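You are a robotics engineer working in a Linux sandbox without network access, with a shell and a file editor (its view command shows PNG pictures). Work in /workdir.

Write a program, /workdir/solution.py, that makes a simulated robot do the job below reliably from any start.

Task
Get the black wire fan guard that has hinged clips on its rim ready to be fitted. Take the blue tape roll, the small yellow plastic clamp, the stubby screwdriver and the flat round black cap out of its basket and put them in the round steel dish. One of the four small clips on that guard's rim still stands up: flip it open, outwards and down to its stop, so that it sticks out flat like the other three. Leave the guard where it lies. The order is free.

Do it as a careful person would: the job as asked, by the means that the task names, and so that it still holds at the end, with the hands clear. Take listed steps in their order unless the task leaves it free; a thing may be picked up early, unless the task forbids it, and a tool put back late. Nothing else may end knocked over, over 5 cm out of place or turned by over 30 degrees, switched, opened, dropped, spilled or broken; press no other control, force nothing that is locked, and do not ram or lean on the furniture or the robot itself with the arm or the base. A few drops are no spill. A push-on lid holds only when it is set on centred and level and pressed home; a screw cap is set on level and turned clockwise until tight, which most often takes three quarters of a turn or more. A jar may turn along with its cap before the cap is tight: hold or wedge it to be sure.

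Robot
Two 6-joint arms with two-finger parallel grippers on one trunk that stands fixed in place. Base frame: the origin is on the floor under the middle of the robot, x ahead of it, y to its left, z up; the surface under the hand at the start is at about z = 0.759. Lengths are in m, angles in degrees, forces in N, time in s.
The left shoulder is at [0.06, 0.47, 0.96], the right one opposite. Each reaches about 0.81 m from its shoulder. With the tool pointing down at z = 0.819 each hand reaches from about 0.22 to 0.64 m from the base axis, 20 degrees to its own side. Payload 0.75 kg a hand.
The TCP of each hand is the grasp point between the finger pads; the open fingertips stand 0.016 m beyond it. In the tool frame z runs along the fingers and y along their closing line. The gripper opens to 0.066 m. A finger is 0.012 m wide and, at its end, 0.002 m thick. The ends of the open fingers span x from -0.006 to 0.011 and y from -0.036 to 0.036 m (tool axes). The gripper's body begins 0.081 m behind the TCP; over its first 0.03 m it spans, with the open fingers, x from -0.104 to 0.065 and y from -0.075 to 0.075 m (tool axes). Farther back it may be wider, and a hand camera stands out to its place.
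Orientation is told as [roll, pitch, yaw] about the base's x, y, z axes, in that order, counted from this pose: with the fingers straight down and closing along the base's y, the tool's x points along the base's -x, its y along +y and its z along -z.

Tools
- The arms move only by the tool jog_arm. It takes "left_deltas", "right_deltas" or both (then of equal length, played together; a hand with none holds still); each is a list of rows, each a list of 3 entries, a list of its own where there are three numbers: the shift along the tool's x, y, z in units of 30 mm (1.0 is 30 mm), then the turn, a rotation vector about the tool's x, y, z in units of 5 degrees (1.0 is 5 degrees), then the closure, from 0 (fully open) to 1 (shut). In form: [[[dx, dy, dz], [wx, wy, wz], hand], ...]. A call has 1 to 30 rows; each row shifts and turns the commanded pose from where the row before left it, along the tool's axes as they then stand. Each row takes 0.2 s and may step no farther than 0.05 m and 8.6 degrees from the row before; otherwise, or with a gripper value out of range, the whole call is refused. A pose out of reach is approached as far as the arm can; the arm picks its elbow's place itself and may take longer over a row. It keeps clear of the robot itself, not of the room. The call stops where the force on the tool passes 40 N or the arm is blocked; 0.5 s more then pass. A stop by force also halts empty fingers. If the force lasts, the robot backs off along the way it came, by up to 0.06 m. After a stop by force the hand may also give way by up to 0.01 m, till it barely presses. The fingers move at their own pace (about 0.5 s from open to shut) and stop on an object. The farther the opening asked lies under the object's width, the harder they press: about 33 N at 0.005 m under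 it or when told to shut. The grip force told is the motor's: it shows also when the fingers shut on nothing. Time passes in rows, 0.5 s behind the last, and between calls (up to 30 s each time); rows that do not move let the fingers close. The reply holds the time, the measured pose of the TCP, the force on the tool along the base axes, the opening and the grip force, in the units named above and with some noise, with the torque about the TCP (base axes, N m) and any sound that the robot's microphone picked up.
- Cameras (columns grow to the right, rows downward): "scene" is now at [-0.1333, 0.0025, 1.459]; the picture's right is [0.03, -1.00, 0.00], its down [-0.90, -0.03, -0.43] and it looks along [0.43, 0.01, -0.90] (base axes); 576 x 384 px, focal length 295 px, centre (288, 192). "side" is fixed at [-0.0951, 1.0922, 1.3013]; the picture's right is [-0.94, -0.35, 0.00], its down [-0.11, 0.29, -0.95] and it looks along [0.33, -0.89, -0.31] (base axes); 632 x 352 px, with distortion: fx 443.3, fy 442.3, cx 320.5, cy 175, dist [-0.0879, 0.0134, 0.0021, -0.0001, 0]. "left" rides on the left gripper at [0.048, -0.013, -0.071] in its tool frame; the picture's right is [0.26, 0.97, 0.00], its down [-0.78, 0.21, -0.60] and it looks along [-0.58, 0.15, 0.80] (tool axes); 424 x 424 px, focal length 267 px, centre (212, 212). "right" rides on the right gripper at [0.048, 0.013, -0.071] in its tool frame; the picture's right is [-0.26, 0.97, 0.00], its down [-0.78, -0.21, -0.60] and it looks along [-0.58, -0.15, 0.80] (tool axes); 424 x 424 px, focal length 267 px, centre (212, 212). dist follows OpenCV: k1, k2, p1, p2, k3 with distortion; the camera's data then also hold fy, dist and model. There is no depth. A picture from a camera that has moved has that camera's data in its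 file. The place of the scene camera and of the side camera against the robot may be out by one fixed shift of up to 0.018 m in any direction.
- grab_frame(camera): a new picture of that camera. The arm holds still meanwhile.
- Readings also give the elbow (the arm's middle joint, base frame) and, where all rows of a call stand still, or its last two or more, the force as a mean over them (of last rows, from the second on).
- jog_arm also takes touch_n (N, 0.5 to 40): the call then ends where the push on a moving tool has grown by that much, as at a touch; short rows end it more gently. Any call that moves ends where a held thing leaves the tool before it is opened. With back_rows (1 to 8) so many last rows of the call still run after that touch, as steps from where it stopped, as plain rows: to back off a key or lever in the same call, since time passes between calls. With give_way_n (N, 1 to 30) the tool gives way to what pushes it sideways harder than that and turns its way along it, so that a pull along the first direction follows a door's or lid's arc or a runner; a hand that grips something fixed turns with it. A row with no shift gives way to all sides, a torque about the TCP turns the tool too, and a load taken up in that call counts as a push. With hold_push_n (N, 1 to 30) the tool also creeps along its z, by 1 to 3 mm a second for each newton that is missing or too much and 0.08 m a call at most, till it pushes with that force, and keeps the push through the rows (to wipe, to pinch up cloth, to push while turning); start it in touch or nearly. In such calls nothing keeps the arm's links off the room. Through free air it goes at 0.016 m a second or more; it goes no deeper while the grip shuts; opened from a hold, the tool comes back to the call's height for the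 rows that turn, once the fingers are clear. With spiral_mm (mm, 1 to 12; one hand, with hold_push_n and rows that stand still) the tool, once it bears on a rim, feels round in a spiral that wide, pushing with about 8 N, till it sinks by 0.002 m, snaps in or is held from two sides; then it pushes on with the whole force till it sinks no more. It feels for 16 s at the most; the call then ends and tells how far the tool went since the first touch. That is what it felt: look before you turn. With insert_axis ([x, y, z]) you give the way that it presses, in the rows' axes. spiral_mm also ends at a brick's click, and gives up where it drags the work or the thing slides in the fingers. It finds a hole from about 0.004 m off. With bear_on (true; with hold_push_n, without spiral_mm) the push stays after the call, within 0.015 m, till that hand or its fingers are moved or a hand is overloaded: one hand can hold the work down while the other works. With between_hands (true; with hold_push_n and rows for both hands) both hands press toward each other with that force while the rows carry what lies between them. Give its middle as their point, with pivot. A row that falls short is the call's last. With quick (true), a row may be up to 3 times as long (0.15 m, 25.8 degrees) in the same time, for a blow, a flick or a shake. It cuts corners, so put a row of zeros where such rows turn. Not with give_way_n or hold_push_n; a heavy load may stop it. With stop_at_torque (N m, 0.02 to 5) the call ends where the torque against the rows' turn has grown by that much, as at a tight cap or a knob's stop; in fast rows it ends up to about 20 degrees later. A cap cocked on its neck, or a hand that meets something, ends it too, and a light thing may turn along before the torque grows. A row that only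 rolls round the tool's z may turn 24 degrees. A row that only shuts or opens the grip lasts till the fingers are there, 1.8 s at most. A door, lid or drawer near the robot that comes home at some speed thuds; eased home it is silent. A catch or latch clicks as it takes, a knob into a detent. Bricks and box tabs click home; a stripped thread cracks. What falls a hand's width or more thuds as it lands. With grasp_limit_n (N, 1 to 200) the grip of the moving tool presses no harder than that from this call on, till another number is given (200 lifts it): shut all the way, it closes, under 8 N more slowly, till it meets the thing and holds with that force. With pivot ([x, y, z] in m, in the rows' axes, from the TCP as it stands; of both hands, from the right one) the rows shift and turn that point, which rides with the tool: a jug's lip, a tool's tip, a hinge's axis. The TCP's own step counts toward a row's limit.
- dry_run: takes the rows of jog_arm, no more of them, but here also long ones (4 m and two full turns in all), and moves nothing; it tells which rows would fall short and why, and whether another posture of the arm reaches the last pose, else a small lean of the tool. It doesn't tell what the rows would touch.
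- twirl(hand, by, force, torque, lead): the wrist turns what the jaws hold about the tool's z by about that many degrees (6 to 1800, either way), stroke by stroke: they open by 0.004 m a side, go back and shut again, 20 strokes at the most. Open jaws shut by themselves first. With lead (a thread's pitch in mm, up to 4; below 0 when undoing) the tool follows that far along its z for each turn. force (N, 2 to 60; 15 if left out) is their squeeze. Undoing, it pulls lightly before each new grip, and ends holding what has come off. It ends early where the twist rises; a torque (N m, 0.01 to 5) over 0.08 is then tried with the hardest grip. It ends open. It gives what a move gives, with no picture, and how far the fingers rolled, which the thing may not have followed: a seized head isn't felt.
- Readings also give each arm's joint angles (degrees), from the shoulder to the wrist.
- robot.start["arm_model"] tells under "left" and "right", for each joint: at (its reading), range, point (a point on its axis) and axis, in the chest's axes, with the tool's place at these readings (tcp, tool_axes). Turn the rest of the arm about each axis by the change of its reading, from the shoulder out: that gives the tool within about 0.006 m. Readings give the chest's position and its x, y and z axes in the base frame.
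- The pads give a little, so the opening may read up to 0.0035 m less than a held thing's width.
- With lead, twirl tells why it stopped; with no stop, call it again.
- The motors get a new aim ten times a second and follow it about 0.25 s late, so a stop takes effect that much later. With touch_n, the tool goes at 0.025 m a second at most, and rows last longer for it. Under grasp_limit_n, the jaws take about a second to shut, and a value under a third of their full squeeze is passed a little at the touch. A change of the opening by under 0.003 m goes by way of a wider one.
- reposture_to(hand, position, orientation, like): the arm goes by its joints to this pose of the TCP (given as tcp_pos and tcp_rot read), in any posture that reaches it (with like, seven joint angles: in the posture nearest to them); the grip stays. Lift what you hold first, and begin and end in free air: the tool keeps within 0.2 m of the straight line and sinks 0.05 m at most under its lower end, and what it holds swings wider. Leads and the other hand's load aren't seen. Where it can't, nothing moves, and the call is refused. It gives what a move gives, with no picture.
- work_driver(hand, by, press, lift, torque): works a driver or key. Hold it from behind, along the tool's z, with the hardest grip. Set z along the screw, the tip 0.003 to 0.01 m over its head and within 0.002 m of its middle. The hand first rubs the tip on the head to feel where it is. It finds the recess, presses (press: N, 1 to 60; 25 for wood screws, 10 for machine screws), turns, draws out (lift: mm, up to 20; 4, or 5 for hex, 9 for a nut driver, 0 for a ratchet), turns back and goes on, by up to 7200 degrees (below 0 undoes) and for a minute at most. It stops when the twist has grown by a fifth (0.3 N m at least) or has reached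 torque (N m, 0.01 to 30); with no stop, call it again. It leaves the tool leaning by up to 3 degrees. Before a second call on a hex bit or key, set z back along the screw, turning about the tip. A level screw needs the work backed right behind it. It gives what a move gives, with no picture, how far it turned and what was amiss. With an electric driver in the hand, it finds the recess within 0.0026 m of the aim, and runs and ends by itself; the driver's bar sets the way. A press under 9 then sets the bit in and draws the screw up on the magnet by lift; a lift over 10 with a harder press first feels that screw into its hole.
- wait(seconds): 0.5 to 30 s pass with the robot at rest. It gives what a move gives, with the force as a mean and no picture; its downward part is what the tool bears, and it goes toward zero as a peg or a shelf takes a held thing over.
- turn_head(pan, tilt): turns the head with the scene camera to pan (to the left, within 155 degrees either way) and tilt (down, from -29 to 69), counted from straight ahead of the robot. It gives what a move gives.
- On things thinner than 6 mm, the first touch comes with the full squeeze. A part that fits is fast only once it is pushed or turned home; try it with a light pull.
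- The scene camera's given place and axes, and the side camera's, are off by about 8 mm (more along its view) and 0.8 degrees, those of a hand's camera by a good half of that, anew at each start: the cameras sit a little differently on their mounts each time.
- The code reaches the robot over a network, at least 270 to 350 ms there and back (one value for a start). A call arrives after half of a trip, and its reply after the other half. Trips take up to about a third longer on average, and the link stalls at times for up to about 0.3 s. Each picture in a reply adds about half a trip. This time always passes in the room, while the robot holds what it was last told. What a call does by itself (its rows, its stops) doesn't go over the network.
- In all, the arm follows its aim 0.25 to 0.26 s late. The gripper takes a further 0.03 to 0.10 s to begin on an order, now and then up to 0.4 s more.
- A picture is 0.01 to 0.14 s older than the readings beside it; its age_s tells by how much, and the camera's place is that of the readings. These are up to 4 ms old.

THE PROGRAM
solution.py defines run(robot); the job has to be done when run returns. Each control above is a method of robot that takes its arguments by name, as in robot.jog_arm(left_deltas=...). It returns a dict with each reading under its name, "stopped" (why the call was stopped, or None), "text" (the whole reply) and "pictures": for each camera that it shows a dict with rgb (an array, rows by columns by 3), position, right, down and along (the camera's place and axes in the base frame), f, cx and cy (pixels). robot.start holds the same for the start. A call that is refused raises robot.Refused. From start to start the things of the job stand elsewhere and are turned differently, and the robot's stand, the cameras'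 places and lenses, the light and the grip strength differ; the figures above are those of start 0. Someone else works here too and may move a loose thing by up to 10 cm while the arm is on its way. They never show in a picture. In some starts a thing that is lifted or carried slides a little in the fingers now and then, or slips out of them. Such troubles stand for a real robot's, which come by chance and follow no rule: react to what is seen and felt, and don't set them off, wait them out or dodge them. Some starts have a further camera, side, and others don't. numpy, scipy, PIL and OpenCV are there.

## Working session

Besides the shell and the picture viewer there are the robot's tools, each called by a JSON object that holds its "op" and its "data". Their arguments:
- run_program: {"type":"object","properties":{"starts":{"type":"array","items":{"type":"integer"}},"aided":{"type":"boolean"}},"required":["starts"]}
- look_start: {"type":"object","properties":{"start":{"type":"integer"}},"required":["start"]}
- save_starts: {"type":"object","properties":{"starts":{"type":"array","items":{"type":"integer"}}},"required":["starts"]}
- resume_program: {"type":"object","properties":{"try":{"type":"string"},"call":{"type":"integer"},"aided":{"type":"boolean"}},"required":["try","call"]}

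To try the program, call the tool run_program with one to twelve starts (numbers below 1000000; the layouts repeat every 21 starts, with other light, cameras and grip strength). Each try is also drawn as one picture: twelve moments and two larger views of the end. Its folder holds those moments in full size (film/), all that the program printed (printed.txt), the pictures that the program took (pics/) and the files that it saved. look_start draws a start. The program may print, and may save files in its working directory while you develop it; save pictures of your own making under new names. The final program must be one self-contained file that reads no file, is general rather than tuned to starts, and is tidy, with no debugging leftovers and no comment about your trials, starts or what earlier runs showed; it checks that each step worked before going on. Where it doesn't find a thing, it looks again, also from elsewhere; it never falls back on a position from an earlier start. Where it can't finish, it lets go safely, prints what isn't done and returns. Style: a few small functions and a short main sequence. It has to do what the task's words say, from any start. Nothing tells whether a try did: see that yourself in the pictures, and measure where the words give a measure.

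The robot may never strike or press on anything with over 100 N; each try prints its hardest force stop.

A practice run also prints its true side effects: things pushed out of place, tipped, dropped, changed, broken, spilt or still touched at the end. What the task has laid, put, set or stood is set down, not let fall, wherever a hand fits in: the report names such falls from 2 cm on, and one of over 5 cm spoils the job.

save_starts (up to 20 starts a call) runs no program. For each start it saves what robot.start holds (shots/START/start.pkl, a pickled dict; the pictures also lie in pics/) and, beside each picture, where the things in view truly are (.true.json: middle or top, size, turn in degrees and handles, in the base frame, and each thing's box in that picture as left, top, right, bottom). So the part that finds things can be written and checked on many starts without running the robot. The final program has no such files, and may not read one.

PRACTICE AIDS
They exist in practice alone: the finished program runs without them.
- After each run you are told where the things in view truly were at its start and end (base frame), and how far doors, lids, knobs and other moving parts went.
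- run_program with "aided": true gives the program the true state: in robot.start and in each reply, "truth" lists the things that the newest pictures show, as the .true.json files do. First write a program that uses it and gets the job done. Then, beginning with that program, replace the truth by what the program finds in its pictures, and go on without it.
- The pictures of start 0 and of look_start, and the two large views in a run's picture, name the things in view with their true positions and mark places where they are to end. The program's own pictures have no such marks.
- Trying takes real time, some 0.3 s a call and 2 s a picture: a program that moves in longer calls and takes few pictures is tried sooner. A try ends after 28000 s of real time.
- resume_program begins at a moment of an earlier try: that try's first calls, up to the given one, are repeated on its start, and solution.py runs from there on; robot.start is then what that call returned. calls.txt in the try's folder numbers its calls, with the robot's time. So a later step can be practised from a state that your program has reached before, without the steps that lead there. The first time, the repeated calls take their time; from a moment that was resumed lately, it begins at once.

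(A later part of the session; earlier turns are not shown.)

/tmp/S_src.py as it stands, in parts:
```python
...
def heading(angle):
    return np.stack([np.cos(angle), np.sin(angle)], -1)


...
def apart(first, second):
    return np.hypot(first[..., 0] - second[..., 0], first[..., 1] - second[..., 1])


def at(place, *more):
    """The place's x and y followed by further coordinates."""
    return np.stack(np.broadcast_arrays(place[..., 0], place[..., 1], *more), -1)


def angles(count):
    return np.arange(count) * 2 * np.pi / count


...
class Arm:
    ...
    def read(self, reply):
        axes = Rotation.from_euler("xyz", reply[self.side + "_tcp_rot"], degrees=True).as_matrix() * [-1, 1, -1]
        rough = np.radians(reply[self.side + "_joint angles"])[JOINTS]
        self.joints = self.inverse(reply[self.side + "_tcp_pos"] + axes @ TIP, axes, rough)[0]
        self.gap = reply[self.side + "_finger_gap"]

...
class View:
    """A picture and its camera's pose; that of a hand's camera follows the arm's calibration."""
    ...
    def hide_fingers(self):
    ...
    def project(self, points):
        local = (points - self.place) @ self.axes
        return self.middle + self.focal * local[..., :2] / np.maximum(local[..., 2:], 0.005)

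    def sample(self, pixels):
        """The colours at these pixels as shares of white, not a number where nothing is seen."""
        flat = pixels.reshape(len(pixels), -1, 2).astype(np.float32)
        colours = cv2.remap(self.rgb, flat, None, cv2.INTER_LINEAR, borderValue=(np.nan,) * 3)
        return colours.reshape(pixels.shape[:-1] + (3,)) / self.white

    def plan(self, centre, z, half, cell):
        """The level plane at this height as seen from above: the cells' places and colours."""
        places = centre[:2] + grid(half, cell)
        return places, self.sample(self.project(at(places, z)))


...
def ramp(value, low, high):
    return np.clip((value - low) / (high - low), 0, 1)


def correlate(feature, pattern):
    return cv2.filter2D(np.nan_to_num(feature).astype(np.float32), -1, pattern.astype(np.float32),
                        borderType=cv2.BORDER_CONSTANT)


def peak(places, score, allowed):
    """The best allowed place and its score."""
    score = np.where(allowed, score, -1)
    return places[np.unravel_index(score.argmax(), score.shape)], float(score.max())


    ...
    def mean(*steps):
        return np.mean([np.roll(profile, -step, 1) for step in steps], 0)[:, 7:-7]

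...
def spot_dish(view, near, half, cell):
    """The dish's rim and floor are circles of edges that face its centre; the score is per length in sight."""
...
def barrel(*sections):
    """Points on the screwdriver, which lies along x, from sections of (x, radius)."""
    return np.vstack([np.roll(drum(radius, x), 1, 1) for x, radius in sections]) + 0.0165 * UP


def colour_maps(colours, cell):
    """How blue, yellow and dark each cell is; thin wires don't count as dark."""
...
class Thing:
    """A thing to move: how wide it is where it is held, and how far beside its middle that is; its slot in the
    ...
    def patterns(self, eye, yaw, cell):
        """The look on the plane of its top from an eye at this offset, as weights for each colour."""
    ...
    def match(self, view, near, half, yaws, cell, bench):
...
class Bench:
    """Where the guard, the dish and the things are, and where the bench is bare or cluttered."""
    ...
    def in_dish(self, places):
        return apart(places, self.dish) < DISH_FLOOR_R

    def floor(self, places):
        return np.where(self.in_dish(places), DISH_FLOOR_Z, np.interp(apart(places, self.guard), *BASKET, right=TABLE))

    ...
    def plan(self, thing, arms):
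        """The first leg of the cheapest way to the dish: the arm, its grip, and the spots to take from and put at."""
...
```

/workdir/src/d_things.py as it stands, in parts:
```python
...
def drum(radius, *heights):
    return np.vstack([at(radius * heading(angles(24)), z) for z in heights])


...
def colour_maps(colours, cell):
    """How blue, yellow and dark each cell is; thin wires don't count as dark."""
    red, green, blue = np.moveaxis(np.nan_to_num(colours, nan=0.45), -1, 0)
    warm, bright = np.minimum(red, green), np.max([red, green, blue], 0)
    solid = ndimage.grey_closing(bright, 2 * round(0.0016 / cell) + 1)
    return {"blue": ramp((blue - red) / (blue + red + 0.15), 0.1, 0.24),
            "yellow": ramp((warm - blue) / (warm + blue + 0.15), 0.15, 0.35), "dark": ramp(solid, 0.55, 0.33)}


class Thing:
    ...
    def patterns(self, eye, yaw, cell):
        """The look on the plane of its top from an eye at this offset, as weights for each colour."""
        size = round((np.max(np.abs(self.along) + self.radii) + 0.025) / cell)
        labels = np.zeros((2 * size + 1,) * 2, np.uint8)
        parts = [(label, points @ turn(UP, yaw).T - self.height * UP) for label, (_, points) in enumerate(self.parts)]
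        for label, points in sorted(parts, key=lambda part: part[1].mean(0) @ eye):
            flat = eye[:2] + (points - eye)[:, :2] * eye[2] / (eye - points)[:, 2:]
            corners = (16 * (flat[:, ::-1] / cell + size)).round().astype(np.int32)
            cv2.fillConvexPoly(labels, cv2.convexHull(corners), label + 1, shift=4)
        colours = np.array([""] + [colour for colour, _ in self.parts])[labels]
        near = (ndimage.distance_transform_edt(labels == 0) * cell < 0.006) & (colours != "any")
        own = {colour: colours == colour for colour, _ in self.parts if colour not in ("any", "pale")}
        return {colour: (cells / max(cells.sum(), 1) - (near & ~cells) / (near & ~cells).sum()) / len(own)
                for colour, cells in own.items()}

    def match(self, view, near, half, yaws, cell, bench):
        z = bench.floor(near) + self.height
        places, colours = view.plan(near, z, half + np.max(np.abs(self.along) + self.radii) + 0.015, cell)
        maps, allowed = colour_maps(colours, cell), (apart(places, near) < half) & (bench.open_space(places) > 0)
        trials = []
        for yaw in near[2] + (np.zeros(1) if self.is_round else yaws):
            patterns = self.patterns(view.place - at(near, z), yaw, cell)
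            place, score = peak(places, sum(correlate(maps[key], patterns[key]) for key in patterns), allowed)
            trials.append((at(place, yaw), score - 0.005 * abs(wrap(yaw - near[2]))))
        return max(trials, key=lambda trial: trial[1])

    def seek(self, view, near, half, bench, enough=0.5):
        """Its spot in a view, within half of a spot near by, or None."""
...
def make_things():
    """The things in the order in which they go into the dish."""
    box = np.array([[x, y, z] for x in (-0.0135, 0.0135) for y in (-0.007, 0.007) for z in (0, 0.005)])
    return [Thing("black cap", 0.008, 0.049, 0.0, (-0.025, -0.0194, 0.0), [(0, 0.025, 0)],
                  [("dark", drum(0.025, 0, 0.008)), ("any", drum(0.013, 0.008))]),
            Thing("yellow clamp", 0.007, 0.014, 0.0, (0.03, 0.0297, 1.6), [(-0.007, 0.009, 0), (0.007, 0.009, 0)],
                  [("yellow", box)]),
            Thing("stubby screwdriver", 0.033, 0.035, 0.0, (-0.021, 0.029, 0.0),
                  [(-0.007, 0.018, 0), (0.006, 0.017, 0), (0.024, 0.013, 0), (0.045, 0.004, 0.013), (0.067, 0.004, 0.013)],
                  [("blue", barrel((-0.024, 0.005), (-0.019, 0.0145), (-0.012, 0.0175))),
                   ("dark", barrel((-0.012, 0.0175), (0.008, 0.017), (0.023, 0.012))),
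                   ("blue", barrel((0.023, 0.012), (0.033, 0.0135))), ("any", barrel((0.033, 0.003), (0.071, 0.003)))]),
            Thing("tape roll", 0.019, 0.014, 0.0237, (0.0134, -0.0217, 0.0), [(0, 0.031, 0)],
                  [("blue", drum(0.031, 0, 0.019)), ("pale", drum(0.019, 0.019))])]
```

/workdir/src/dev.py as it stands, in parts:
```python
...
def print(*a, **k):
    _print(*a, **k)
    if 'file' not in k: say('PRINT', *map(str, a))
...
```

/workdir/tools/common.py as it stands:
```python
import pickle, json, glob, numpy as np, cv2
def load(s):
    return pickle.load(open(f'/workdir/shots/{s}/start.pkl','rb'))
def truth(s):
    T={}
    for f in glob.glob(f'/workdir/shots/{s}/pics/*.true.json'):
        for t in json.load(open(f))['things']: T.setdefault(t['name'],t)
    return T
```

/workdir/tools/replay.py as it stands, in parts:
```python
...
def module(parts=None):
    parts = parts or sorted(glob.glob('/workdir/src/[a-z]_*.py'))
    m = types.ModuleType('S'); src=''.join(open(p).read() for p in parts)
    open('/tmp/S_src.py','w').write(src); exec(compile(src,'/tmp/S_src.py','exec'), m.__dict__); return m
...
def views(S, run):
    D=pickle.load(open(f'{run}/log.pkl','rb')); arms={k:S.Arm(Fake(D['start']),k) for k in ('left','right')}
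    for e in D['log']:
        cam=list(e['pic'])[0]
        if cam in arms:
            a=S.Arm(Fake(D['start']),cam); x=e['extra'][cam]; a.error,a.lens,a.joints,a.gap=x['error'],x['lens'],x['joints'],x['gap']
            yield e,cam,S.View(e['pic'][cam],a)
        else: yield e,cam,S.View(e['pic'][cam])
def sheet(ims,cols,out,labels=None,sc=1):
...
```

View /tmp/a.png

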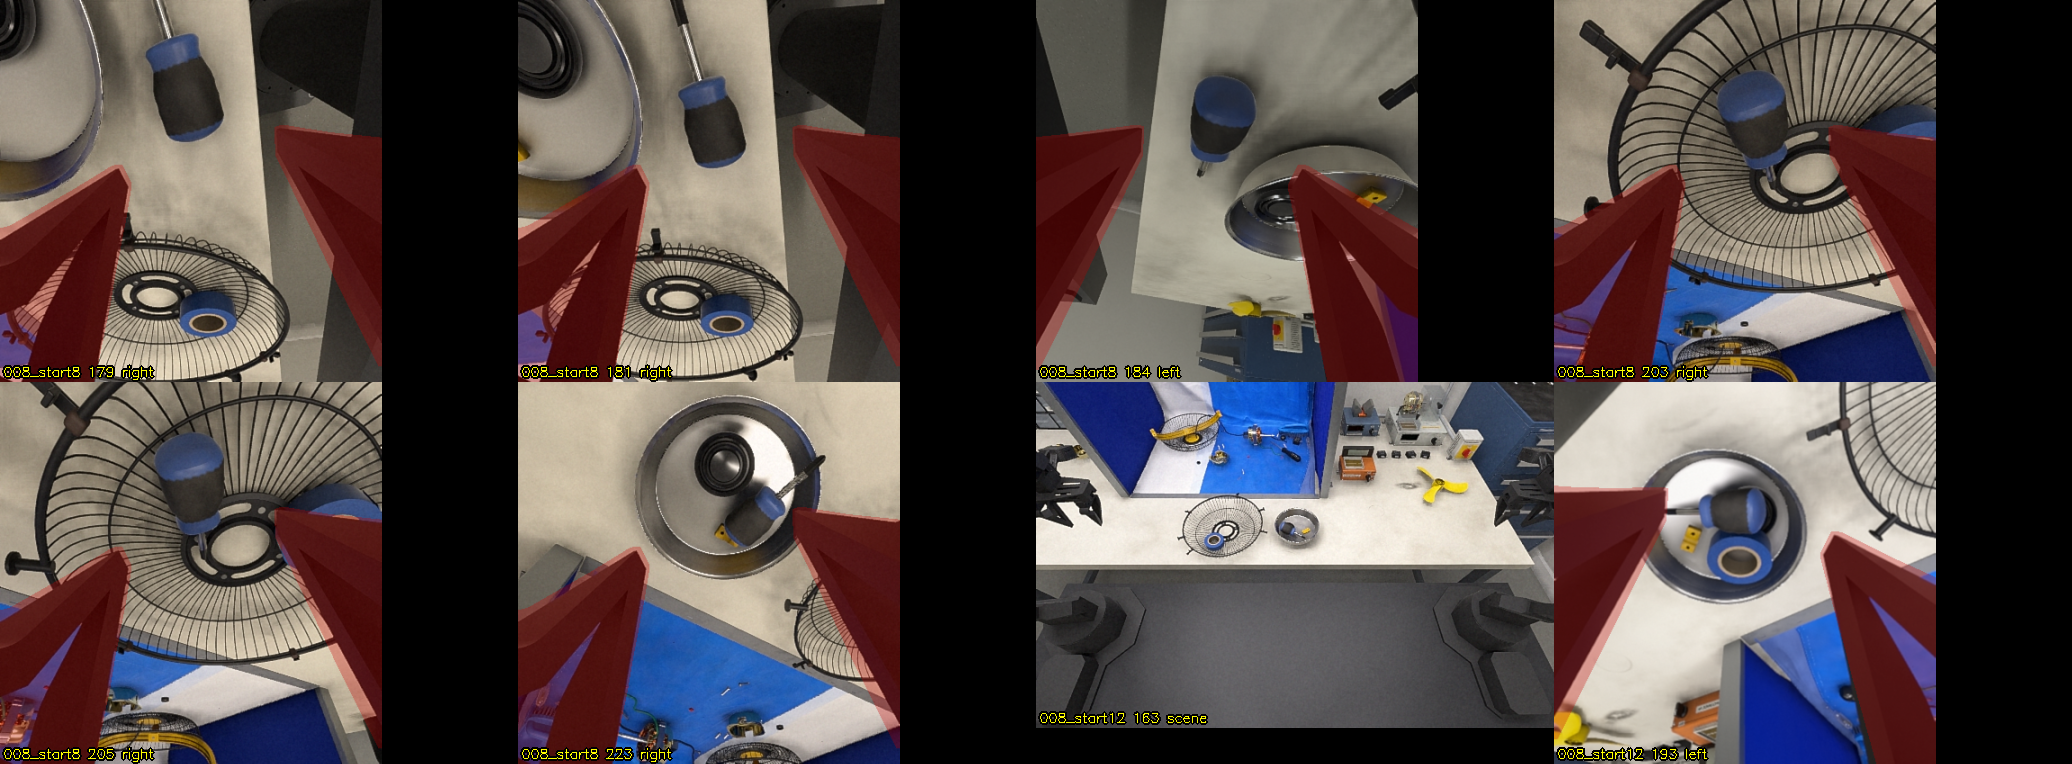

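```bash
cd /workdir; export OMP_NUM_THREADS=1; cat > tools/bench.py <<'E'
"""collect: cases of (view, thing name, true spot in the map) from logs; cached in /tmp/cases.pkl"""
import sys,pickle,glob; sys.path.insert(0,'/workdir/tools')
from replay import *
NAMES=dict(zip(("stubby screwdriver","black cap","tape roll","yellow clamp"),('stubby screwdriver','base cap','insulating tape','plain yoke clamp')))
def cases(S,runs,whys=('locate','inspect_dish','calibrate','views_around')):
    for run in runs:
        VV=list(views(S,run)); B=S.Bench(); B.open_space=lambda p: np.ones(p.shape[:-1])
        for i,(e,c,v) in enumerate(VV):
            why=next((w for w in e['why'] if w in whys),None)
            if c=='scene' or why is None: continue
            if why=='calibrate':
                nx=next((x for x,_,_ in VV[i+1:] if 'calibrate' not in x['why']),None)
                if nx is None: continue
                v.arm.lens=nx['extra'][c]['lens']; v.arm.error=nx['extra'][c]['error']; v.hide_fingers()
            T=e['truth']; off=e['guard']-T['rear fan guard']['centre'][:2]
            B.guard=e['guard']; B.dish=np.array(T['steel parts dish']['centre'][:2])+off
            if why=='inspect_dish': B.dish=S.spot_dish(v,e['dish'],0.04,0.001)[0]; off=B.dish-T['steel parts dish']['centre'][:2]
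            tr={}
            for name,k in NAMES.items():
                t=T[k]; y=np.radians(t['yaw']); tr[name]=np.r_[np.array(t['centre'][:2])+off-(0.0235*S.heading(y) if 'screw' in name else 0),y]
            yield run.split('/')[-1],e,why,v,B,tr
E
cat > /tmp/v7.py <<'E'
import sys; sys.path.insert(0,'tools')
from bench import *
S=module(); ims=[];lab=[]
for run,e,why,v,B,tr in cases(S,['runs/008_start8']):
    if e['n'] not in (161,179,203,223): continue
    t=B.things[2]; near=tr[t.name]; cell=0.0008
    out=[]
    for flip in (0,np.pi):
        sp,sc=t.match(v,near+[0,0,flip],0.025,np.linspace(-0.2,0.2,9),cell,B); out.append((sp,sc))
    z=B.floor(near)+t.height
    for sp,sc in out:
        P=t.patterns(v.place-S.at(sp,z),sp[2],cell); n=len(P['blue'])//2
        places,col=v.plan(sp,z,n*cell,cell); M=S.colour_maps(col,cell)
        im=np.nan_to_num(col*260).clip(0,255).astype(np.uint8).copy(); mm=(np.dstack([M['dark'],M['dark']*0,M['blue']])*255).astype(np.uint8).copy()
        for k,c in (('blue',(0,255,255)),('dark',(255,255,0))):
            cs,_=cv2.findContours((P[k]>0).astype(np.uint8),cv2.RETR_LIST,cv2.CHAIN_APPROX_NONE); cv2.drawContours(im,cs,-1,c,1); cv2.drawContours(mm,cs,-1,c,1)
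        ims+= [im[40:-40,40:-40],mm[40:-40,40:-40]]; lab+=[f"{e['n']} {sc:.2f}",'']
sheet(ims,4,'/tmp/a.png',lab,1.7)
E
python /tmp/v7.py
```

```text
(no output)
```

View /tmp/a.png

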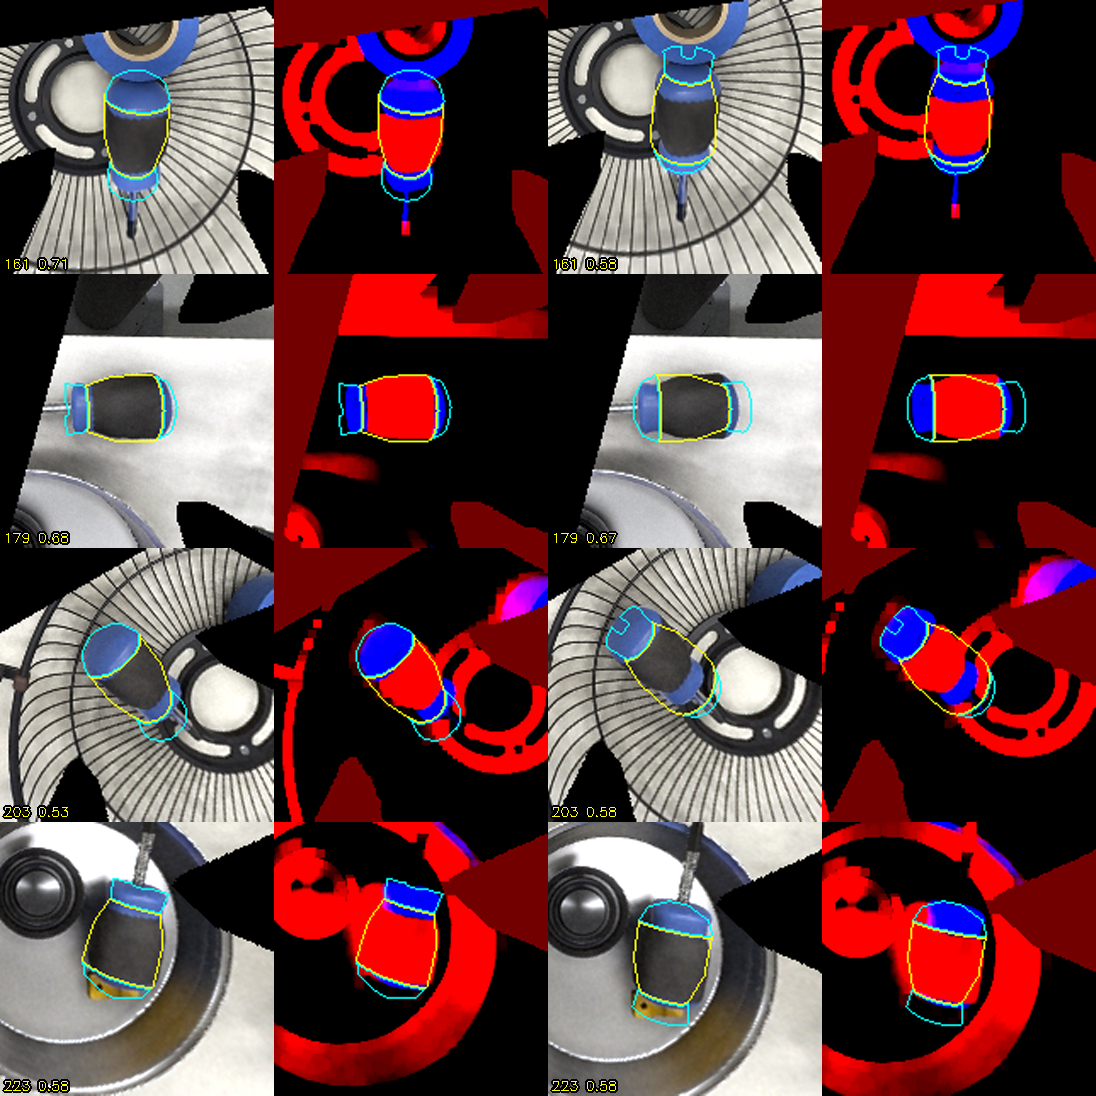

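```bash
cd /workdir; export OMP_NUM_THREADS=1; cat > /tmp/fit.py <<'E'
import sys; sys.path.insert(0,'tools')
from bench import *
from scipy.optimize import minimize
S=module(); C=[]
for run,e,why,v,B,tr in cases(S,sorted(glob.glob('runs/008_start*')),('locate',)):
    near=tr['stubby screwdriver']; t=B.things[2]
    if S.apart(v.tip,near)>0.06 or B.in_dish(near): continue
    sp,sc=t.match(v,near,0.025,np.linspace(-0.2,0.2,9),0.0008,B)
    if sc<0.45: continue
    z=B.floor(sp)+t.height; places,col=v.plan(sp,z,0.062,0.0008)
    if np.isnan(col[45:-45,45:-45]).mean()>0.02: continue
    C.append((S.colour_maps(col,0.0008),v.place-S.at(sp,z),sp[2],run,e['n'],sc))
print(len(C),[(c[3][-2:],c[4],round(c[5],2)) for c in C])
def thing(p):
    x0,r0,x1,r1,x2,r2,x3,r3,x4,r4,x5,r5=p
    return S.Thing("s",0.033,0.035,0.0,0,[(0,0.02,0),(0.02,0.01,0)],[("blue",S.barrel((x0,r0),(x1,r1),(x2,r2))),("dark",S.barrel((x2,r2),(x3,r3),(x4,r4))),("blue",S.barrel((x4,r4),(x5,r5))),("any",S.barrel((x5,0.003),(0.071,0.003)))])
def score(p,flip=0,each=False):
    t=thing(p); out=[]
    for M,eye,yaw,*_ in C:
        P=t.patterns(eye,yaw+flip,0.0008)
        out.append(sum(cv2.matchTemplate(M[k].astype(np.float32),P[k].astype(np.float32),cv2.TM_CCORR) for k in P).max())
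    return np.array(out) if each else np.mean(out)
p0=np.array([-0.024,0.005,-0.019,0.0145,-0.012,0.0175,0.008,0.017,0.023,0.012,0.033,0.0135])
print(score(p0,0,1).round(2),'\n',score(p0,np.pi,1).round(2))
p=p0.copy(); best=score(p)
for st in (0.002,0.002,0.001,0.001,0.0005,0.0005):
    for i in range(12):
        if i==4: continue
        for d in (st,-st):
            q=p.copy(); q[i]+=d; s=score(q)
            if s>best: best,p=s,q; break
    print(round(best,3),p.round(4),flush=True)
print(score(p,0,1).round(2),'\n',score(p,np.pi,1).round(2))
E
timeout 560 python /tmp/fit.py
```

```text
22 [('t0', 92, np.float64(0.71)), ('t0', 110, np.float64(0.75)), ('t0', 112, np.float64(0.74)), ('12', 103, np.float64(0.71)), ('12', 127, np.float64(0.71)), ('12', 151, np.float64(0.7)), ('18', 92, np.float64(0.71)), ('18', 110, np.float64(0.5)), ('18', 112, np.float64(0.59)), ('18', 114, np.float64(0.51)), ('t2', 150, np.float64(0.71)), ('t2', 174, np.float64(0.72)), ('t2', 193, np.float64(0.79)), ('t2', 195, np.float64(0.77)), ('t6', 138, np.float64(0.71)), ('t6', 157, np.float64(0.73)), ('t8', 161, np.float64(0.71)), ('t8', 179, np.float64(0.68)), ('t8', 181, np.float64(0.71)), ('t8', 184, np.float64(0.71)), ('t8', 203, np.float64(0.53)), ('t8', 205, np.float64(0.53))]
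[0.7  0.74 0.74 0.7  0.7  0.68 0.7  0.49 0.58 0.51 0.7  0.71 0.81 0.8
 0.7  0.72 0.7  0.7  0.72 0.72 0.53 0.53] 
 [0.64 0.62 0.63 0.59 0.59 0.58 0.61 0.33 0.45 0.35 0.64 0.66 0.63 0.62
 0.64 0.67 0.59 0.62 0.62 0.48 0.47 0.43]
0.801 [-0.022   0.005  -0.017   0.0125 -0.012   0.0175  0.008   0.017   0.021
  0.01    0.031   0.0115]
0.835 [-0.02    0.007  -0.017   0.0125 -0.012   0.0175  0.008   0.017   0.021
  0.01    0.029   0.0095]
0.842 [-0.019   0.008  -0.017   0.0125 -0.012   0.0175  0.008   0.016   0.02
  0.01    0.028   0.0105]
0.845 [-0.019   0.009  -0.018   0.0125 -0.012   0.0175  0.009   0.016   0.02
  0.01    0.028   0.0105]
0.847 [-0.0185  0.009  -0.018   0.0125 -0.012   0.0175  0.0095  0.016   0.02
  0.0095  0.0275  0.011 ]
0.848 [-0.0185  0.009  -0.018   0.0125 -0.012   0.0175  0.01    0.016   0.02
  0.0095  0.027   0.0115]
[0.89 0.92 0.93 0.85 0.85 0.83 0.85 0.69 0.79 0.71 0.87 0.86 0.91 0.9
 0.88 0.88 0.86 0.92 0.93 0.86 0.74 0.74] 
 [0.69 0.77 0.78 0.6  0.59 0.58 0.66 0.41 0.59 0.46 0.69 0.7  0.64 0.64
 0.67 0.72 0.6  0.72 0.68 0.59 0.56 0.58]
```

```bash
cd /workdir; export OMP_NUM_THREADS=1; python - <<'E'
def sub(path, old, new):
    s=open(path).read(); assert s.count(old)==1, (path, old, s.count(old)); open(path,'w').write(s.replace(old,new))
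sub('src/d_things.py','''barrel((-0.024, 0.005), (-0.019, 0.0145), (-0.012, 0.0175))''','''barrel((-0.0195, 0.007), (-0.0175, 0.0125), (-0.012, 0.0175))''')
sub('src/d_things.py','''barrel((-0.012, 0.0175), (0.008, 0.017), (0.023, 0.012))''','''barrel((-0.012, 0.0175), (0.009, 0.016), (0.02, 0.01))''')
sub('src/d_things.py','''barrel((0.023, 0.012), (0.033, 0.0135))), ("any", barrel((0.033, 0.003), (0.071, 0.003)))''','''barrel((0.02, 0.01), (0.0275, 0.011))), ("any", barrel((0.0275, 0.003), (0.074, 0.003)))''')
E
cat > tools/evalseek.py <<'E'
import sys; sys.path.insert(0,'/workdir/tools')
from bench import *
from collections import defaultdict
S=module(); np.set_printoptions(precision=2,suppress=True,linewidth=220)
exec(open(sys.argv[1]).read()) if sys.argv[1]!='-' else None
which=list(map(int,sys.argv[2])); runs=sorted(sum((glob.glob(f'/workdir/runs/{p}') for p in sys.argv[3:]),[]))
TRUE=defaultdict(list); FALSE=defaultdict(list); OFF=defaultdict(list); seen=set()
for run,e,why,v,B,tr in cases(S,runs):
    key=(run,why,v.arm.side,tuple((v.tip*50).round()),tuple(np.round([x[:2]*50 for x in tr.values()]).ravel()))
    if key in seen: continue
    seen.add(key)
    centre,half=(B.dish,0.064) if why=='inspect_dish' else (v.tip[:2],0.06) if why=='locate' else (B.guard,0.16)
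    for i in which:
        t=B.things[i]; near=tr[t.name]; ctx='dish' if B.in_dish(near) else 'basket' if S.apart(near,B.guard)<0.13 else 'bench'
        tag=(run.split('_')[0]+'/'+run.split('start')[1],e['n'])
        if S.apart(near,centre)<(0.02 if why=='locate' else half):
            col=v.sample(v.project(S.at(near[:2]+0.6*t.radii[0]*S.heading(S.angles(12)),B.floor(near)+t.height)[None]))
            covered=i<2 and any(B.in_dish(tr[o.name]) and B.in_dish(near) for o in B.things[2:])
            if np.isfinite(col).all() and not covered:
                sp,sc=t.match(v,near,0.025,np.linspace(-0.2,0.2,5),0.0008,B); TRUE[t.name[-6:],ctx,why[:3]].append((round(sc,2),tag))
                d=sp[:2]-near[:2]
                if why=='inspect_dish': OFF[t.name].append(np.r_[d@S.heading(near[2]),d@S.heading(near[2]+np.pi/2)]*1e3)
                if i==2: FALSE['flip',ctx].append((round(t.match(v,near+[0,0,np.pi],0.025,np.linspace(-0.2,0.2,5),0.0008,B)[1]-sc,2),tag))
        B.open_space=lambda p: (S.apart(p,near)>0.035)*1.0
        r=t.seek(v,S.at(centre,0.0),half,B); FALSE[t.name[-6:],why[:3]].append((round(t.score,2),tag))
        B.open_space=lambda p: np.ones(p.shape[:-1])
f=lambda L:' '.join(f'{s:.2f}@{a}:{n}' for s,(a,n) in L)
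for k in sorted(TRUE): L=sorted(TRUE[k]); print('T',*k,len(L),'med',L[len(L)//2][0],'low',f(L[:3]))
for k in sorted(FALSE): L=sorted(FALSE[k])[::-1]; print('F',*k,len(L),'med',L[len(L)//2][0],'high',f(L[:3]))
for k in OFF: print(k,np.median(OFF[k],0),np.std(OFF[k],0))
E
cat > /tmp/med.py <<'E'
def colour_maps(colours, cell):
    red, green, blue = np.moveaxis(np.nan_to_num(colours, nan=0.45), -1, 0)
    warm, bright = np.minimum(red, green), np.max([red, green, blue], 0)
    solid = cv2.medianBlur((bright*200).clip(0,255).astype(np.uint8), 2 * round(0.0024 / cell) + 1)/200
    return {"blue": S.ramp((blue - red) / (blue + red + 0.15), 0.1, 0.24),
            "yellow": S.ramp((warm - blue) / (warm + blue + 0.15), 0.15, 0.35), "dark": S.ramp(solid, 0.5, 0.3)}
S.colour_maps=colour_maps
E
(timeout 560 python tools/evalseek.py - 0123 '008_*' > /tmp/e1.txt 2>&1 &  timeout 560 python tools/evalseek.py /tmp/med.py 02 '008_*' > /tmp/e2.txt 2>&1; wait); cat /tmp/e1.txt; echo; cat /tmp/e2.txt
```

```text
T  clamp basket cal 40 med 0.86 low 0.80@008/2:104 0.81@008/12:13 0.82@008/2:37
T  clamp basket loc 3 med 0.9 low 0.87@008/6:117 0.90@008/18:68 0.91@008/2:83
T  clamp bench loc 3 med 0.87 low 0.83@008/8:138 0.87@008/2:127 0.88@008/2:129
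T  clamp dish ins 9 med 0.82 low 0.77@008/18:89 0.81@008/0:89 0.81@008/2:147
T ck cap basket cal 35 med 0.7 low 0.64@008/0:15 0.64@008/12:61 0.66@008/12:54
T ck cap basket loc 10 med 0.55 low 0.41@008/6:42 0.44@008/6:20 0.44@008/6:31
T ck cap bench loc 2 med 0.94 low 0.91@008/0:46 0.94@008/0:44
T ck cap dish ins 16 med 0.78 low 0.56@008/6:115 0.60@008/6:136 0.72@008/2:80
T driver basket cal 51 med 0.82 low 0.75@008/2:30 0.75@008/2:163 0.75@008/2:165
T driver basket loc 12 med 0.87 low 0.76@008/8:203 0.76@008/8:205 0.78@008/18:112
T driver bench loc 6 med 0.9 low 0.86@008/2:195 0.87@008/2:193 0.89@008/8:179
T driver dish ins 12 med 0.74 low 0.61@008/2:212 0.61@008/2:252 0.67@008/12:169
T e roll basket cal 49 med 0.78 low 0.69@008/8:6 0.73@008/2:99 0.74@008/18:8
T e roll bench loc 3 med 0.82 low 0.78@008/2:235 0.82@008/0:152 0.83@008/0:150
T e roll dish ins 6 med 0.7 low 0.61@008/6:194 0.63@008/2:252 0.64@008/0:169
F  clamp cal 55 med 0.0 high 0.01@008/8:85 0.01@008/8:24 0.01@008/8:22
F  clamp ins 40 med 0.0 high 0.01@008/8:261 0.00@008/8:223 0.00@008/8:158
F  clamp loc 57 med 0.0 high 0.06@008/2:129 0.06@008/2:127 0.01@008/8:244
F ck cap cal 55 med 0.38 high 0.50@008/2:170 0.45@008/6:153 0.45@008/6:8
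F ck cap ins 40 med 0.23 high 0.53@008/18:131 0.50@008/6:194 0.49@008/18:152
F ck cap loc 57 med 0.28 high 0.63@008/2:193 0.60@008/2:195 0.55@008/8:181
F driver cal 55 med 0.46 high 0.56@008/8:22 0.55@008/8:85 0.54@008/0:6
F driver ins 40 med 0.35 high 0.58@008/18:152 0.55@008/6:194 0.55@008/0:169
F driver loc 57 med 0.35 high 0.60@008/0:152 0.58@008/2:233 0.53@008/8:226
F e roll cal 55 med 0.2 high 0.24@008/2:163 0.24@008/12:118 0.24@008/12:116
F e roll ins 40 med 0.06 high 0.38@008/12:193 0.37@008/0:169 0.33@008/18:152
F e roll loc 57 med 0.12 high 0.24@008/8:184 0.22@008/0:110 0.21@008/18:92
F flip basket 63 med -0.16 high -0.11@008/2:170 -0.11@008/12:123 -0.12@008/6:153
F flip bench 6 med -0.17 high -0.13@008/8:179 -0.14@008/0:110 -0.16@008/0:112
F flip dish 12 med -0.15 high -0.07@008/12:193 -0.09@008/8:223 -0.10@008/8:261
black cap [-0.22 -1.21] [1.64 1.72]
yellow clamp [-0.24 -0.14] [0.95 1.  ]
stubby screwdriver [-1.16 -1.07] [0.96 1.76]
tape roll [-0.76  0.34] [3.87 2.73]

T ck cap basket cal 35 med 0.71 low 0.65@008/12:54 0.67@008/0:8 0.68@008/12:6
T ck cap basket loc 10 med 0.69 low 0.57@008/2:25 0.57@008/6:42 0.57@008/6:75
T ck cap bench loc 2 med 0.94 low 0.94@008/0:44 0.94@008/0:46
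T ck cap dish ins 16 med 0.8 low 0.62@008/6:115 0.64@008/6:136 0.74@008/2:80
T driver basket cal 51 med 0.81 low 0.74@008/2:163 0.74@008/2:165 0.75@008/12:6
T driver basket loc 12 med 0.86 low 0.75@008/8:203 0.75@008/8:205 0.78@008/18:112
T driver bench loc 6 med 0.92 low 0.88@008/2:195 0.89@008/2:193 0.92@008/0:110
T driver dish ins 12 med 0.73 low 0.59@008/2:212 0.61@008/2:252 0.67@008/12:169
F ck cap cal 55 med 0.38 high 0.49@008/2:170 0.46@008/6:153 0.44@008/8:92
F ck cap ins 40 med 0.23 high 0.52@008/18:131 0.50@008/6:194 0.49@008/8:223
F ck cap loc 57 med 0.29 high 0.62@008/2:193 0.58@008/2:195 0.54@008/8:181
F driver cal 55 med 0.46 high 0.57@008/8:22 0.56@008/8:85 0.54@008/0:6
F driver ins 40 med 0.35 high 0.59@008/18:152 0.57@008/0:169 0.56@008/6:194
F driver loc 57 med 0.35 high 0.59@008/0:152 0.57@008/2:233 0.56@008/0:68
F flip basket 63 med -0.15 high -0.10@008/2:170 -0.10@008/12:123 -0.11@008/6:153
F flip bench 6 med -0.19 high -0.15@008/0:112 -0.15@008/0:110 -0.16@008/8:179
F flip dish 12 med -0.15 high -0.08@008/8:223 -0.08@008/12:193 -0.09@008/8:261
black cap [-0.22 -1.23] [1.5  1.53]
stubby screwdriver [-1.16 -1.07] [1.02 1.73]
```

```bash
cd /workdir; export OMP_NUM_THREADS=1; python - <<'E'
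def sub(path, old, new):
    s=open(path).read(); assert s.count(old)==1, (path, old, s.count(old)); open(path,'w').write(s.replace(old,new))
sub('src/d_things.py','''    solid = ndimage.grey_closing(bright, 2 * round(0.0016 / cell) + 1)
''','''    solid = cv2.medianBlur(np.uint8(200 * bright.clip(0, 1)), 2 * round(0.002 / cell) + 1) / 200
''')
sub('src/d_things.py',"ramp(solid, 0.55, 0.33)","ramp(solid, 0.5, 0.3)")
sub('src/d_things.py',"thin wires don't count as dark","thin wires and glints don't count")
sub('src/d_things.py','''        return {colour: (cells / max(cells.sum(), 1) - (near & ~cells) / (near & ~cells).sum()) / len(own)
                for colour, cells in own.items()}''','''        return {colour: cells / max(cells.sum(), 1) - (near & ~cells) / (near & ~cells).sum() for colour, cells in own.items()}''')
sub('src/d_things.py','''            place, score = peak(places, sum(correlate(maps[key], patterns[key]) for key in patterns), allowed)
''','''            fits = [correlate(maps[key], patterns[key]).clip(0) for key in patterns]
            place, score = peak(places, np.prod(fits, 0) ** (1 / len(fits)), allowed)
''')
E
cat > /tmp/va.py <<'E'
_mk=S.make_things
def mk():
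    T=_mk(); T[0].parts=[("dark", S.drum(0.0245, 0, 0.007)), ("any", S.drum(0.0175, 0.008))]; return T
S.make_things=mk
E
cat > /tmp/vb.py <<'E'
_mk=S.make_things
def mk():
    T=_mk(); T[0].parts=[("dark", S.drum(0.0245, 0, 0.005)), ("any", S.drum(0.0155, 0.006))]; return T
S.make_things=mk
E
(timeout 560 python tools/evalseek.py /tmp/va.py 02 '008_*' > /tmp/e1.txt 2>&1 &  timeout 560 python tools/evalseek.py /tmp/vb.py 0 '008_*' > /tmp/e2.txt 2>&1; wait); cat /tmp/e1.txt; echo; cat /tmp/e2.txt
```

```text
T ck cap basket cal 35 med 0.68 low 0.61@008/12:8 0.61@008/12:54 0.62@008/0:8
T ck cap basket loc 10 med 0.62 low 0.50@008/6:42 0.50@008/6:75 0.52@008/6:20
T ck cap bench loc 2 med 0.95 low 0.95@008/0:44 0.95@008/0:46
T ck cap dish ins 16 med 0.82 low 0.59@008/6:115 0.61@008/6:136 0.77@008/2:80
T driver basket cal 51 med 0.81 low 0.74@008/2:163 0.74@008/2:165 0.75@008/12:6
T driver basket loc 12 med 0.86 low 0.73@008/8:205 0.74@008/8:203 0.77@008/18:112
T driver bench loc 6 med 0.92 low 0.88@008/2:195 0.89@008/2:193 0.92@008/0:110
T driver dish ins 12 med 0.73 low 0.57@008/2:212 0.58@008/2:252 0.67@008/12:169
F ck cap cal 55 med 0.36 high 0.45@008/2:170 0.45@008/12:118 0.45@008/12:8
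F ck cap ins 40 med 0.19 high 0.45@008/18:131 0.42@008/8:223 0.41@008/6:194
F ck cap loc 57 med 0.27 high 0.51@008/2:193 0.47@008/2:195 0.43@008/8:181
F driver cal 55 med 0.46 high 0.50@008/12:6 0.50@008/0:6 0.49@008/8:22
F driver ins 40 med 0.15 high 0.58@008/18:152 0.56@008/0:169 0.55@008/6:194
F driver loc 57 med 0.27 high 0.59@008/0:152 0.54@008/8:226 0.54@008/6:177
F flip basket 63 med -0.16 high -0.11@008/6:153 -0.11@008/2:170 -0.11@008/12:123
F flip bench 6 med -0.2 high -0.15@008/0:110 -0.16@008/8:179 -0.16@008/0:112
F flip dish 12 med -0.14 high -0.07@008/8:223 -0.08@008/8:261 -0.09@008/12:193
black cap [-0.19 -0.81] [1.08 1.61]
stubby screwdriver [-1.16 -1.07] [1.02 1.71]

T ck cap basket cal 35 med 0.65 low 0.51@008/12:54 0.52@008/0:8 0.52@008/12:8
T ck cap basket loc 10 med 0.57 low 0.45@008/2:25 0.46@008/6:75 0.47@008/6:42
T ck cap bench loc 2 med 0.91 low 0.90@008/0:44 0.91@008/0:46
T ck cap dish ins 16 med 0.8 low 0.55@008/6:115 0.58@008/6:136 0.74@008/0:89
F ck cap cal 55 med 0.36 high 0.48@008/2:170 0.43@008/6:153 0.42@008/8:92
F ck cap ins 40 med 0.2 high 0.50@008/18:131 0.47@008/8:223 0.47@008/6:194
F ck cap loc 57 med 0.29 high 0.63@008/2:193 0.59@008/2:195 0.55@008/8:181
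black cap [-0.17 -0.96] [0.95 1.76]
```

```bash
cd /workdir; export OMP_NUM_THREADS=1; cat > /tmp/v8.py <<'E'
import sys; sys.path.insert(0,'tools')
from bench import *
S=module(); exec(open('/tmp/va.py').read()); ims=[];lab=[]
want={('008_start6',42):(0,0),('008_start6',115):(0,0),('008_start2',212):(2,0),('008_start0',152):(2,1),('008_start2',193):(0,1),('008_start18',152):(2,1)}
for run,e,why,v,B,tr in cases(S,['runs/008_start6','runs/008_start2','runs/008_start0','runs/008_start18']):
    if (run,e['n']) not in want: continue
    i,false=want[run,e['n']]
    t=B.things[i]; near=tr[t.name]; cell=0.0008
    if false:
        B.open_space=lambda p: (S.apart(p,near)>0.035)*1.0
        sp=t.seek(v,S.at(v.tip if why=='locate' else B.dish,0.0),0.064,B,0.0); sc=t.score; B.open_space=lambda p: np.ones(p.shape[:-1])
    else: sp,sc=t.match(v,near,0.025,np.linspace(-0.2,0.2,9),cell,B)
    z=B.floor(near)+t.height
    P=t.patterns(v.place-S.at(sp,z),sp[2],cell); n=len(P['dark'])//2
    places,col=v.plan(sp,z,n*cell,cell); M=S.colour_maps(col,cell)
    im=np.nan_to_num(col*260).clip(0,255).astype(np.uint8).copy(); mm=(np.dstack([M['dark'],M['dark']*0,M['blue']])*255).astype(np.uint8).copy()
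    for k,c in (('blue',(0,255,255)),('dark',(255,255,0))):
        if k in P: cs,_=cv2.findContours((P[k]>0).astype(np.uint8),cv2.RETR_LIST,cv2.CHAIN_APPROX_NONE); cv2.drawContours(mm,cs,-1,c,1)
    ims+= [x[n-60:n+60,n-60:n+60] for x in (im,mm)]; lab+=[f"{run[-2:]} {e['n']} {sc:.2f} {'F' if false else 'T'}",'']
sheet(ims,4,'/tmp/a.png',lab,2.2)
E
python /tmp/v8.py
```

```text
(no output)
```

View /tmp/a.png

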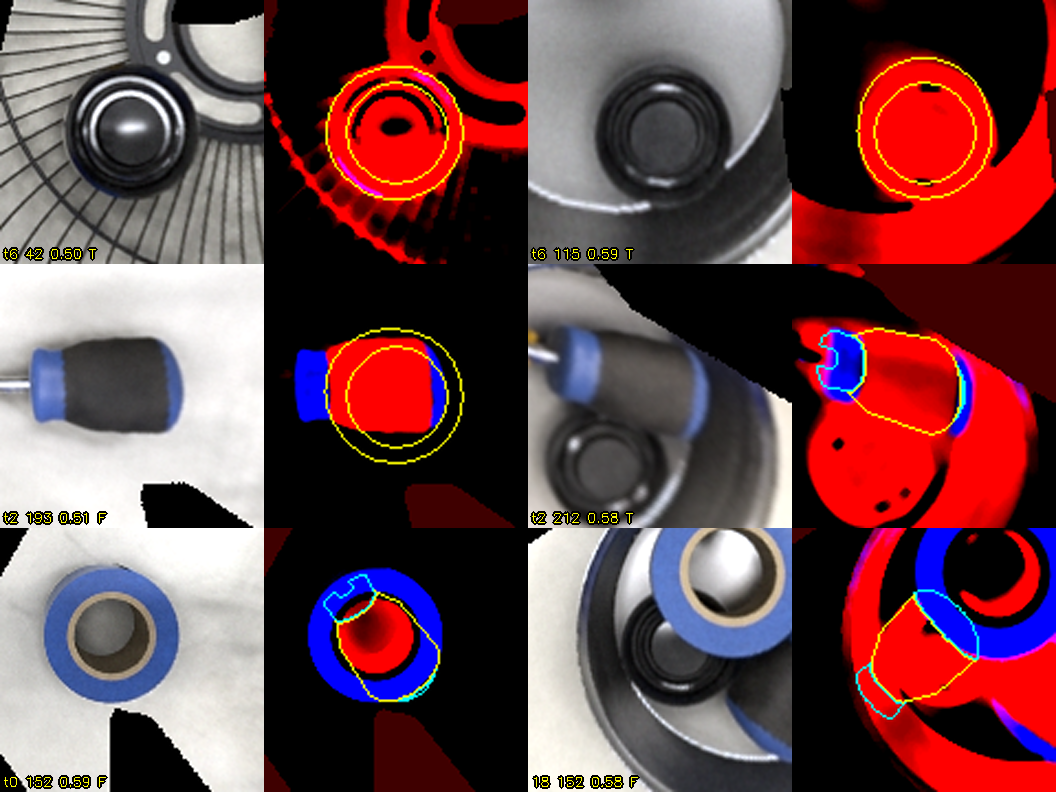

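```bash
cd /workdir; export OMP_NUM_THREADS=1; python - <<'E'
def sub(path, old, new):
    s=open(path).read(); assert s.count(old)==1, (path, old, s.count(old)); open(path,'w').write(s.replace(old,new))
sub('src/d_things.py','''"dark": ramp(solid, 0.5, 0.3)}''','''
            "dark": ramp(solid, 0.5, 0.3), "black": ramp(solid, 0.36, 0.16)}''')
sub('src/d_things.py','0.15, 0.35), \n','0.15, 0.35),\n')
sub('src/d_things.py','How blue, yellow and dark each','How blue, yellow, dark and black each')
sub('src/d_things.py','''[("dark", drum(0.025, 0, 0.008)), ("any", drum(0.013, 0.008))]''','''[("black", drum(0.0245, 0, 0.008)), ("any", drum(0.0175, 0.0085))]''')
E
cat > /tmp/vb.py <<'E'
_cm=S.colour_maps
def cm(colours,cell):
    M=_cm(colours,cell); bright=np.nan_to_num(colours,nan=0.45).max(-1)
    solid = cv2.medianBlur(np.uint8(200 * bright.clip(0, 1)), 2 * round(0.002 / cell) + 1) / 200
    M['black']=S.ramp(solid,0.3,0.12); return M
S.colour_maps=cm
E
(timeout 560 python tools/evalseek.py - 0 '00[78]_*' > /tmp/e1.txt 2>&1 &  timeout 560 python tools/evalseek.py /tmp/vb.py 0 '00[78]_*' > /tmp/e2.txt 2>&1; wait); cat /tmp/e1.txt; echo; cat /tmp/e2.txt
cat > /tmp/v9.py <<'E'
import sys; sys.path.insert(0,'tools')
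from replay import *
from common import *
S=module(); out=[]
for s in range(40):
    st=load(s); r=[]
    for c in ('left','right'):
        v=S.View(st['pictures'][c]); 
        x=cv2.medianBlur(v.whole.astype(np.uint8),5)/v.white; r.append(np.percentile(x.max(-1),3))
    out.append(r)
print(np.round(np.array(out).T,2))
E
python /tmp/v9.py
```

```text
T ck cap basket cal 48 med 0.64 low 0.48@008/2:6 0.48@008/2:30 0.53@007/0:103
T ck cap basket loc 11 med 0.72 low 0.60@008/2:25 0.66@008/12:63 0.69@008/6:42
T ck cap bench loc 5 med 0.86 low 0.82@007/0:168 0.86@007/0:125 0.86@007/0:127
T ck cap dish ins 19 med 0.73 low 0.58@007/0:241 0.60@007/0:185 0.60@007/0:283
F ck cap cal 84 med 0.33 high 0.54@008/6:153 0.52@008/8:92 0.48@008/12:172
F ck cap ins 53 med 0.1 high 0.32@008/6:194 0.30@008/8:261 0.28@008/2:80
F ck cap loc 70 med 0.18 high 0.30@008/8:181 0.30@008/8:179 0.28@008/18:68
F ck cap vie 18 med 0.23 high 0.47@007/0:259 0.47@007/0:166 0.41@007/0:437
black cap [-0.39 -0.8 ] [1.41 1.31]

T ck cap basket cal 48 med 0.54 low 0.33@008/2:6 0.34@008/2:30 0.39@008/12:6
T ck cap basket loc 11 med 0.68 low 0.53@008/2:25 0.58@008/12:63 0.65@008/6:42
T ck cap bench loc 5 med 0.77 low 0.70@007/0:168 0.74@007/0:127 0.77@007/0:125
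T ck cap dish ins 19 med 0.59 low 0.47@007/0:241 0.48@007/0:185 0.48@007/0:283
F ck cap cal 84 med 0.29 high 0.52@008/8:92 0.52@008/6:153 0.45@008/12:172
F ck cap ins 53 med 0.11 high 0.25@008/2:80 0.24@008/6:194 0.22@008/8:261
F ck cap loc 70 med 0.13 high 0.29@008/8:179 0.26@008/8:181 0.22@008/6:177
F ck cap vie 18 med 0.2 high 0.48@007/0:259 0.48@007/0:166 0.41@007/0:256
black cap [-0.31 -0.8 ] [1.41 1.26]
[[0.12 0.11 0.11 0.11 0.1  0.1  0.08 0.13 0.11 0.1  0.09 0.11 0.1  0.1
  0.14 0.1  0.1  0.11 0.09 0.1  0.12 0.09 0.1  0.14 0.1  0.1  0.09 0.11
  0.12 0.11 0.1  0.11 0.1  0.11 0.11 0.11 0.11 0.1  0.08 0.1 ]
 [0.11 0.09 0.1  0.08 0.09 0.11 0.11 0.1  0.1  0.11 0.1  0.1  0.09 0.09
  0.09 0.08 0.1  0.12 0.11 0.09 0.09 0.08 0.13 0.11 0.09 0.08 0.09 0.09
  0.08 0.14 0.08 0.1  0.09 0.1  0.08 0.1  0.09 0.09 0.11 0.11]]
```

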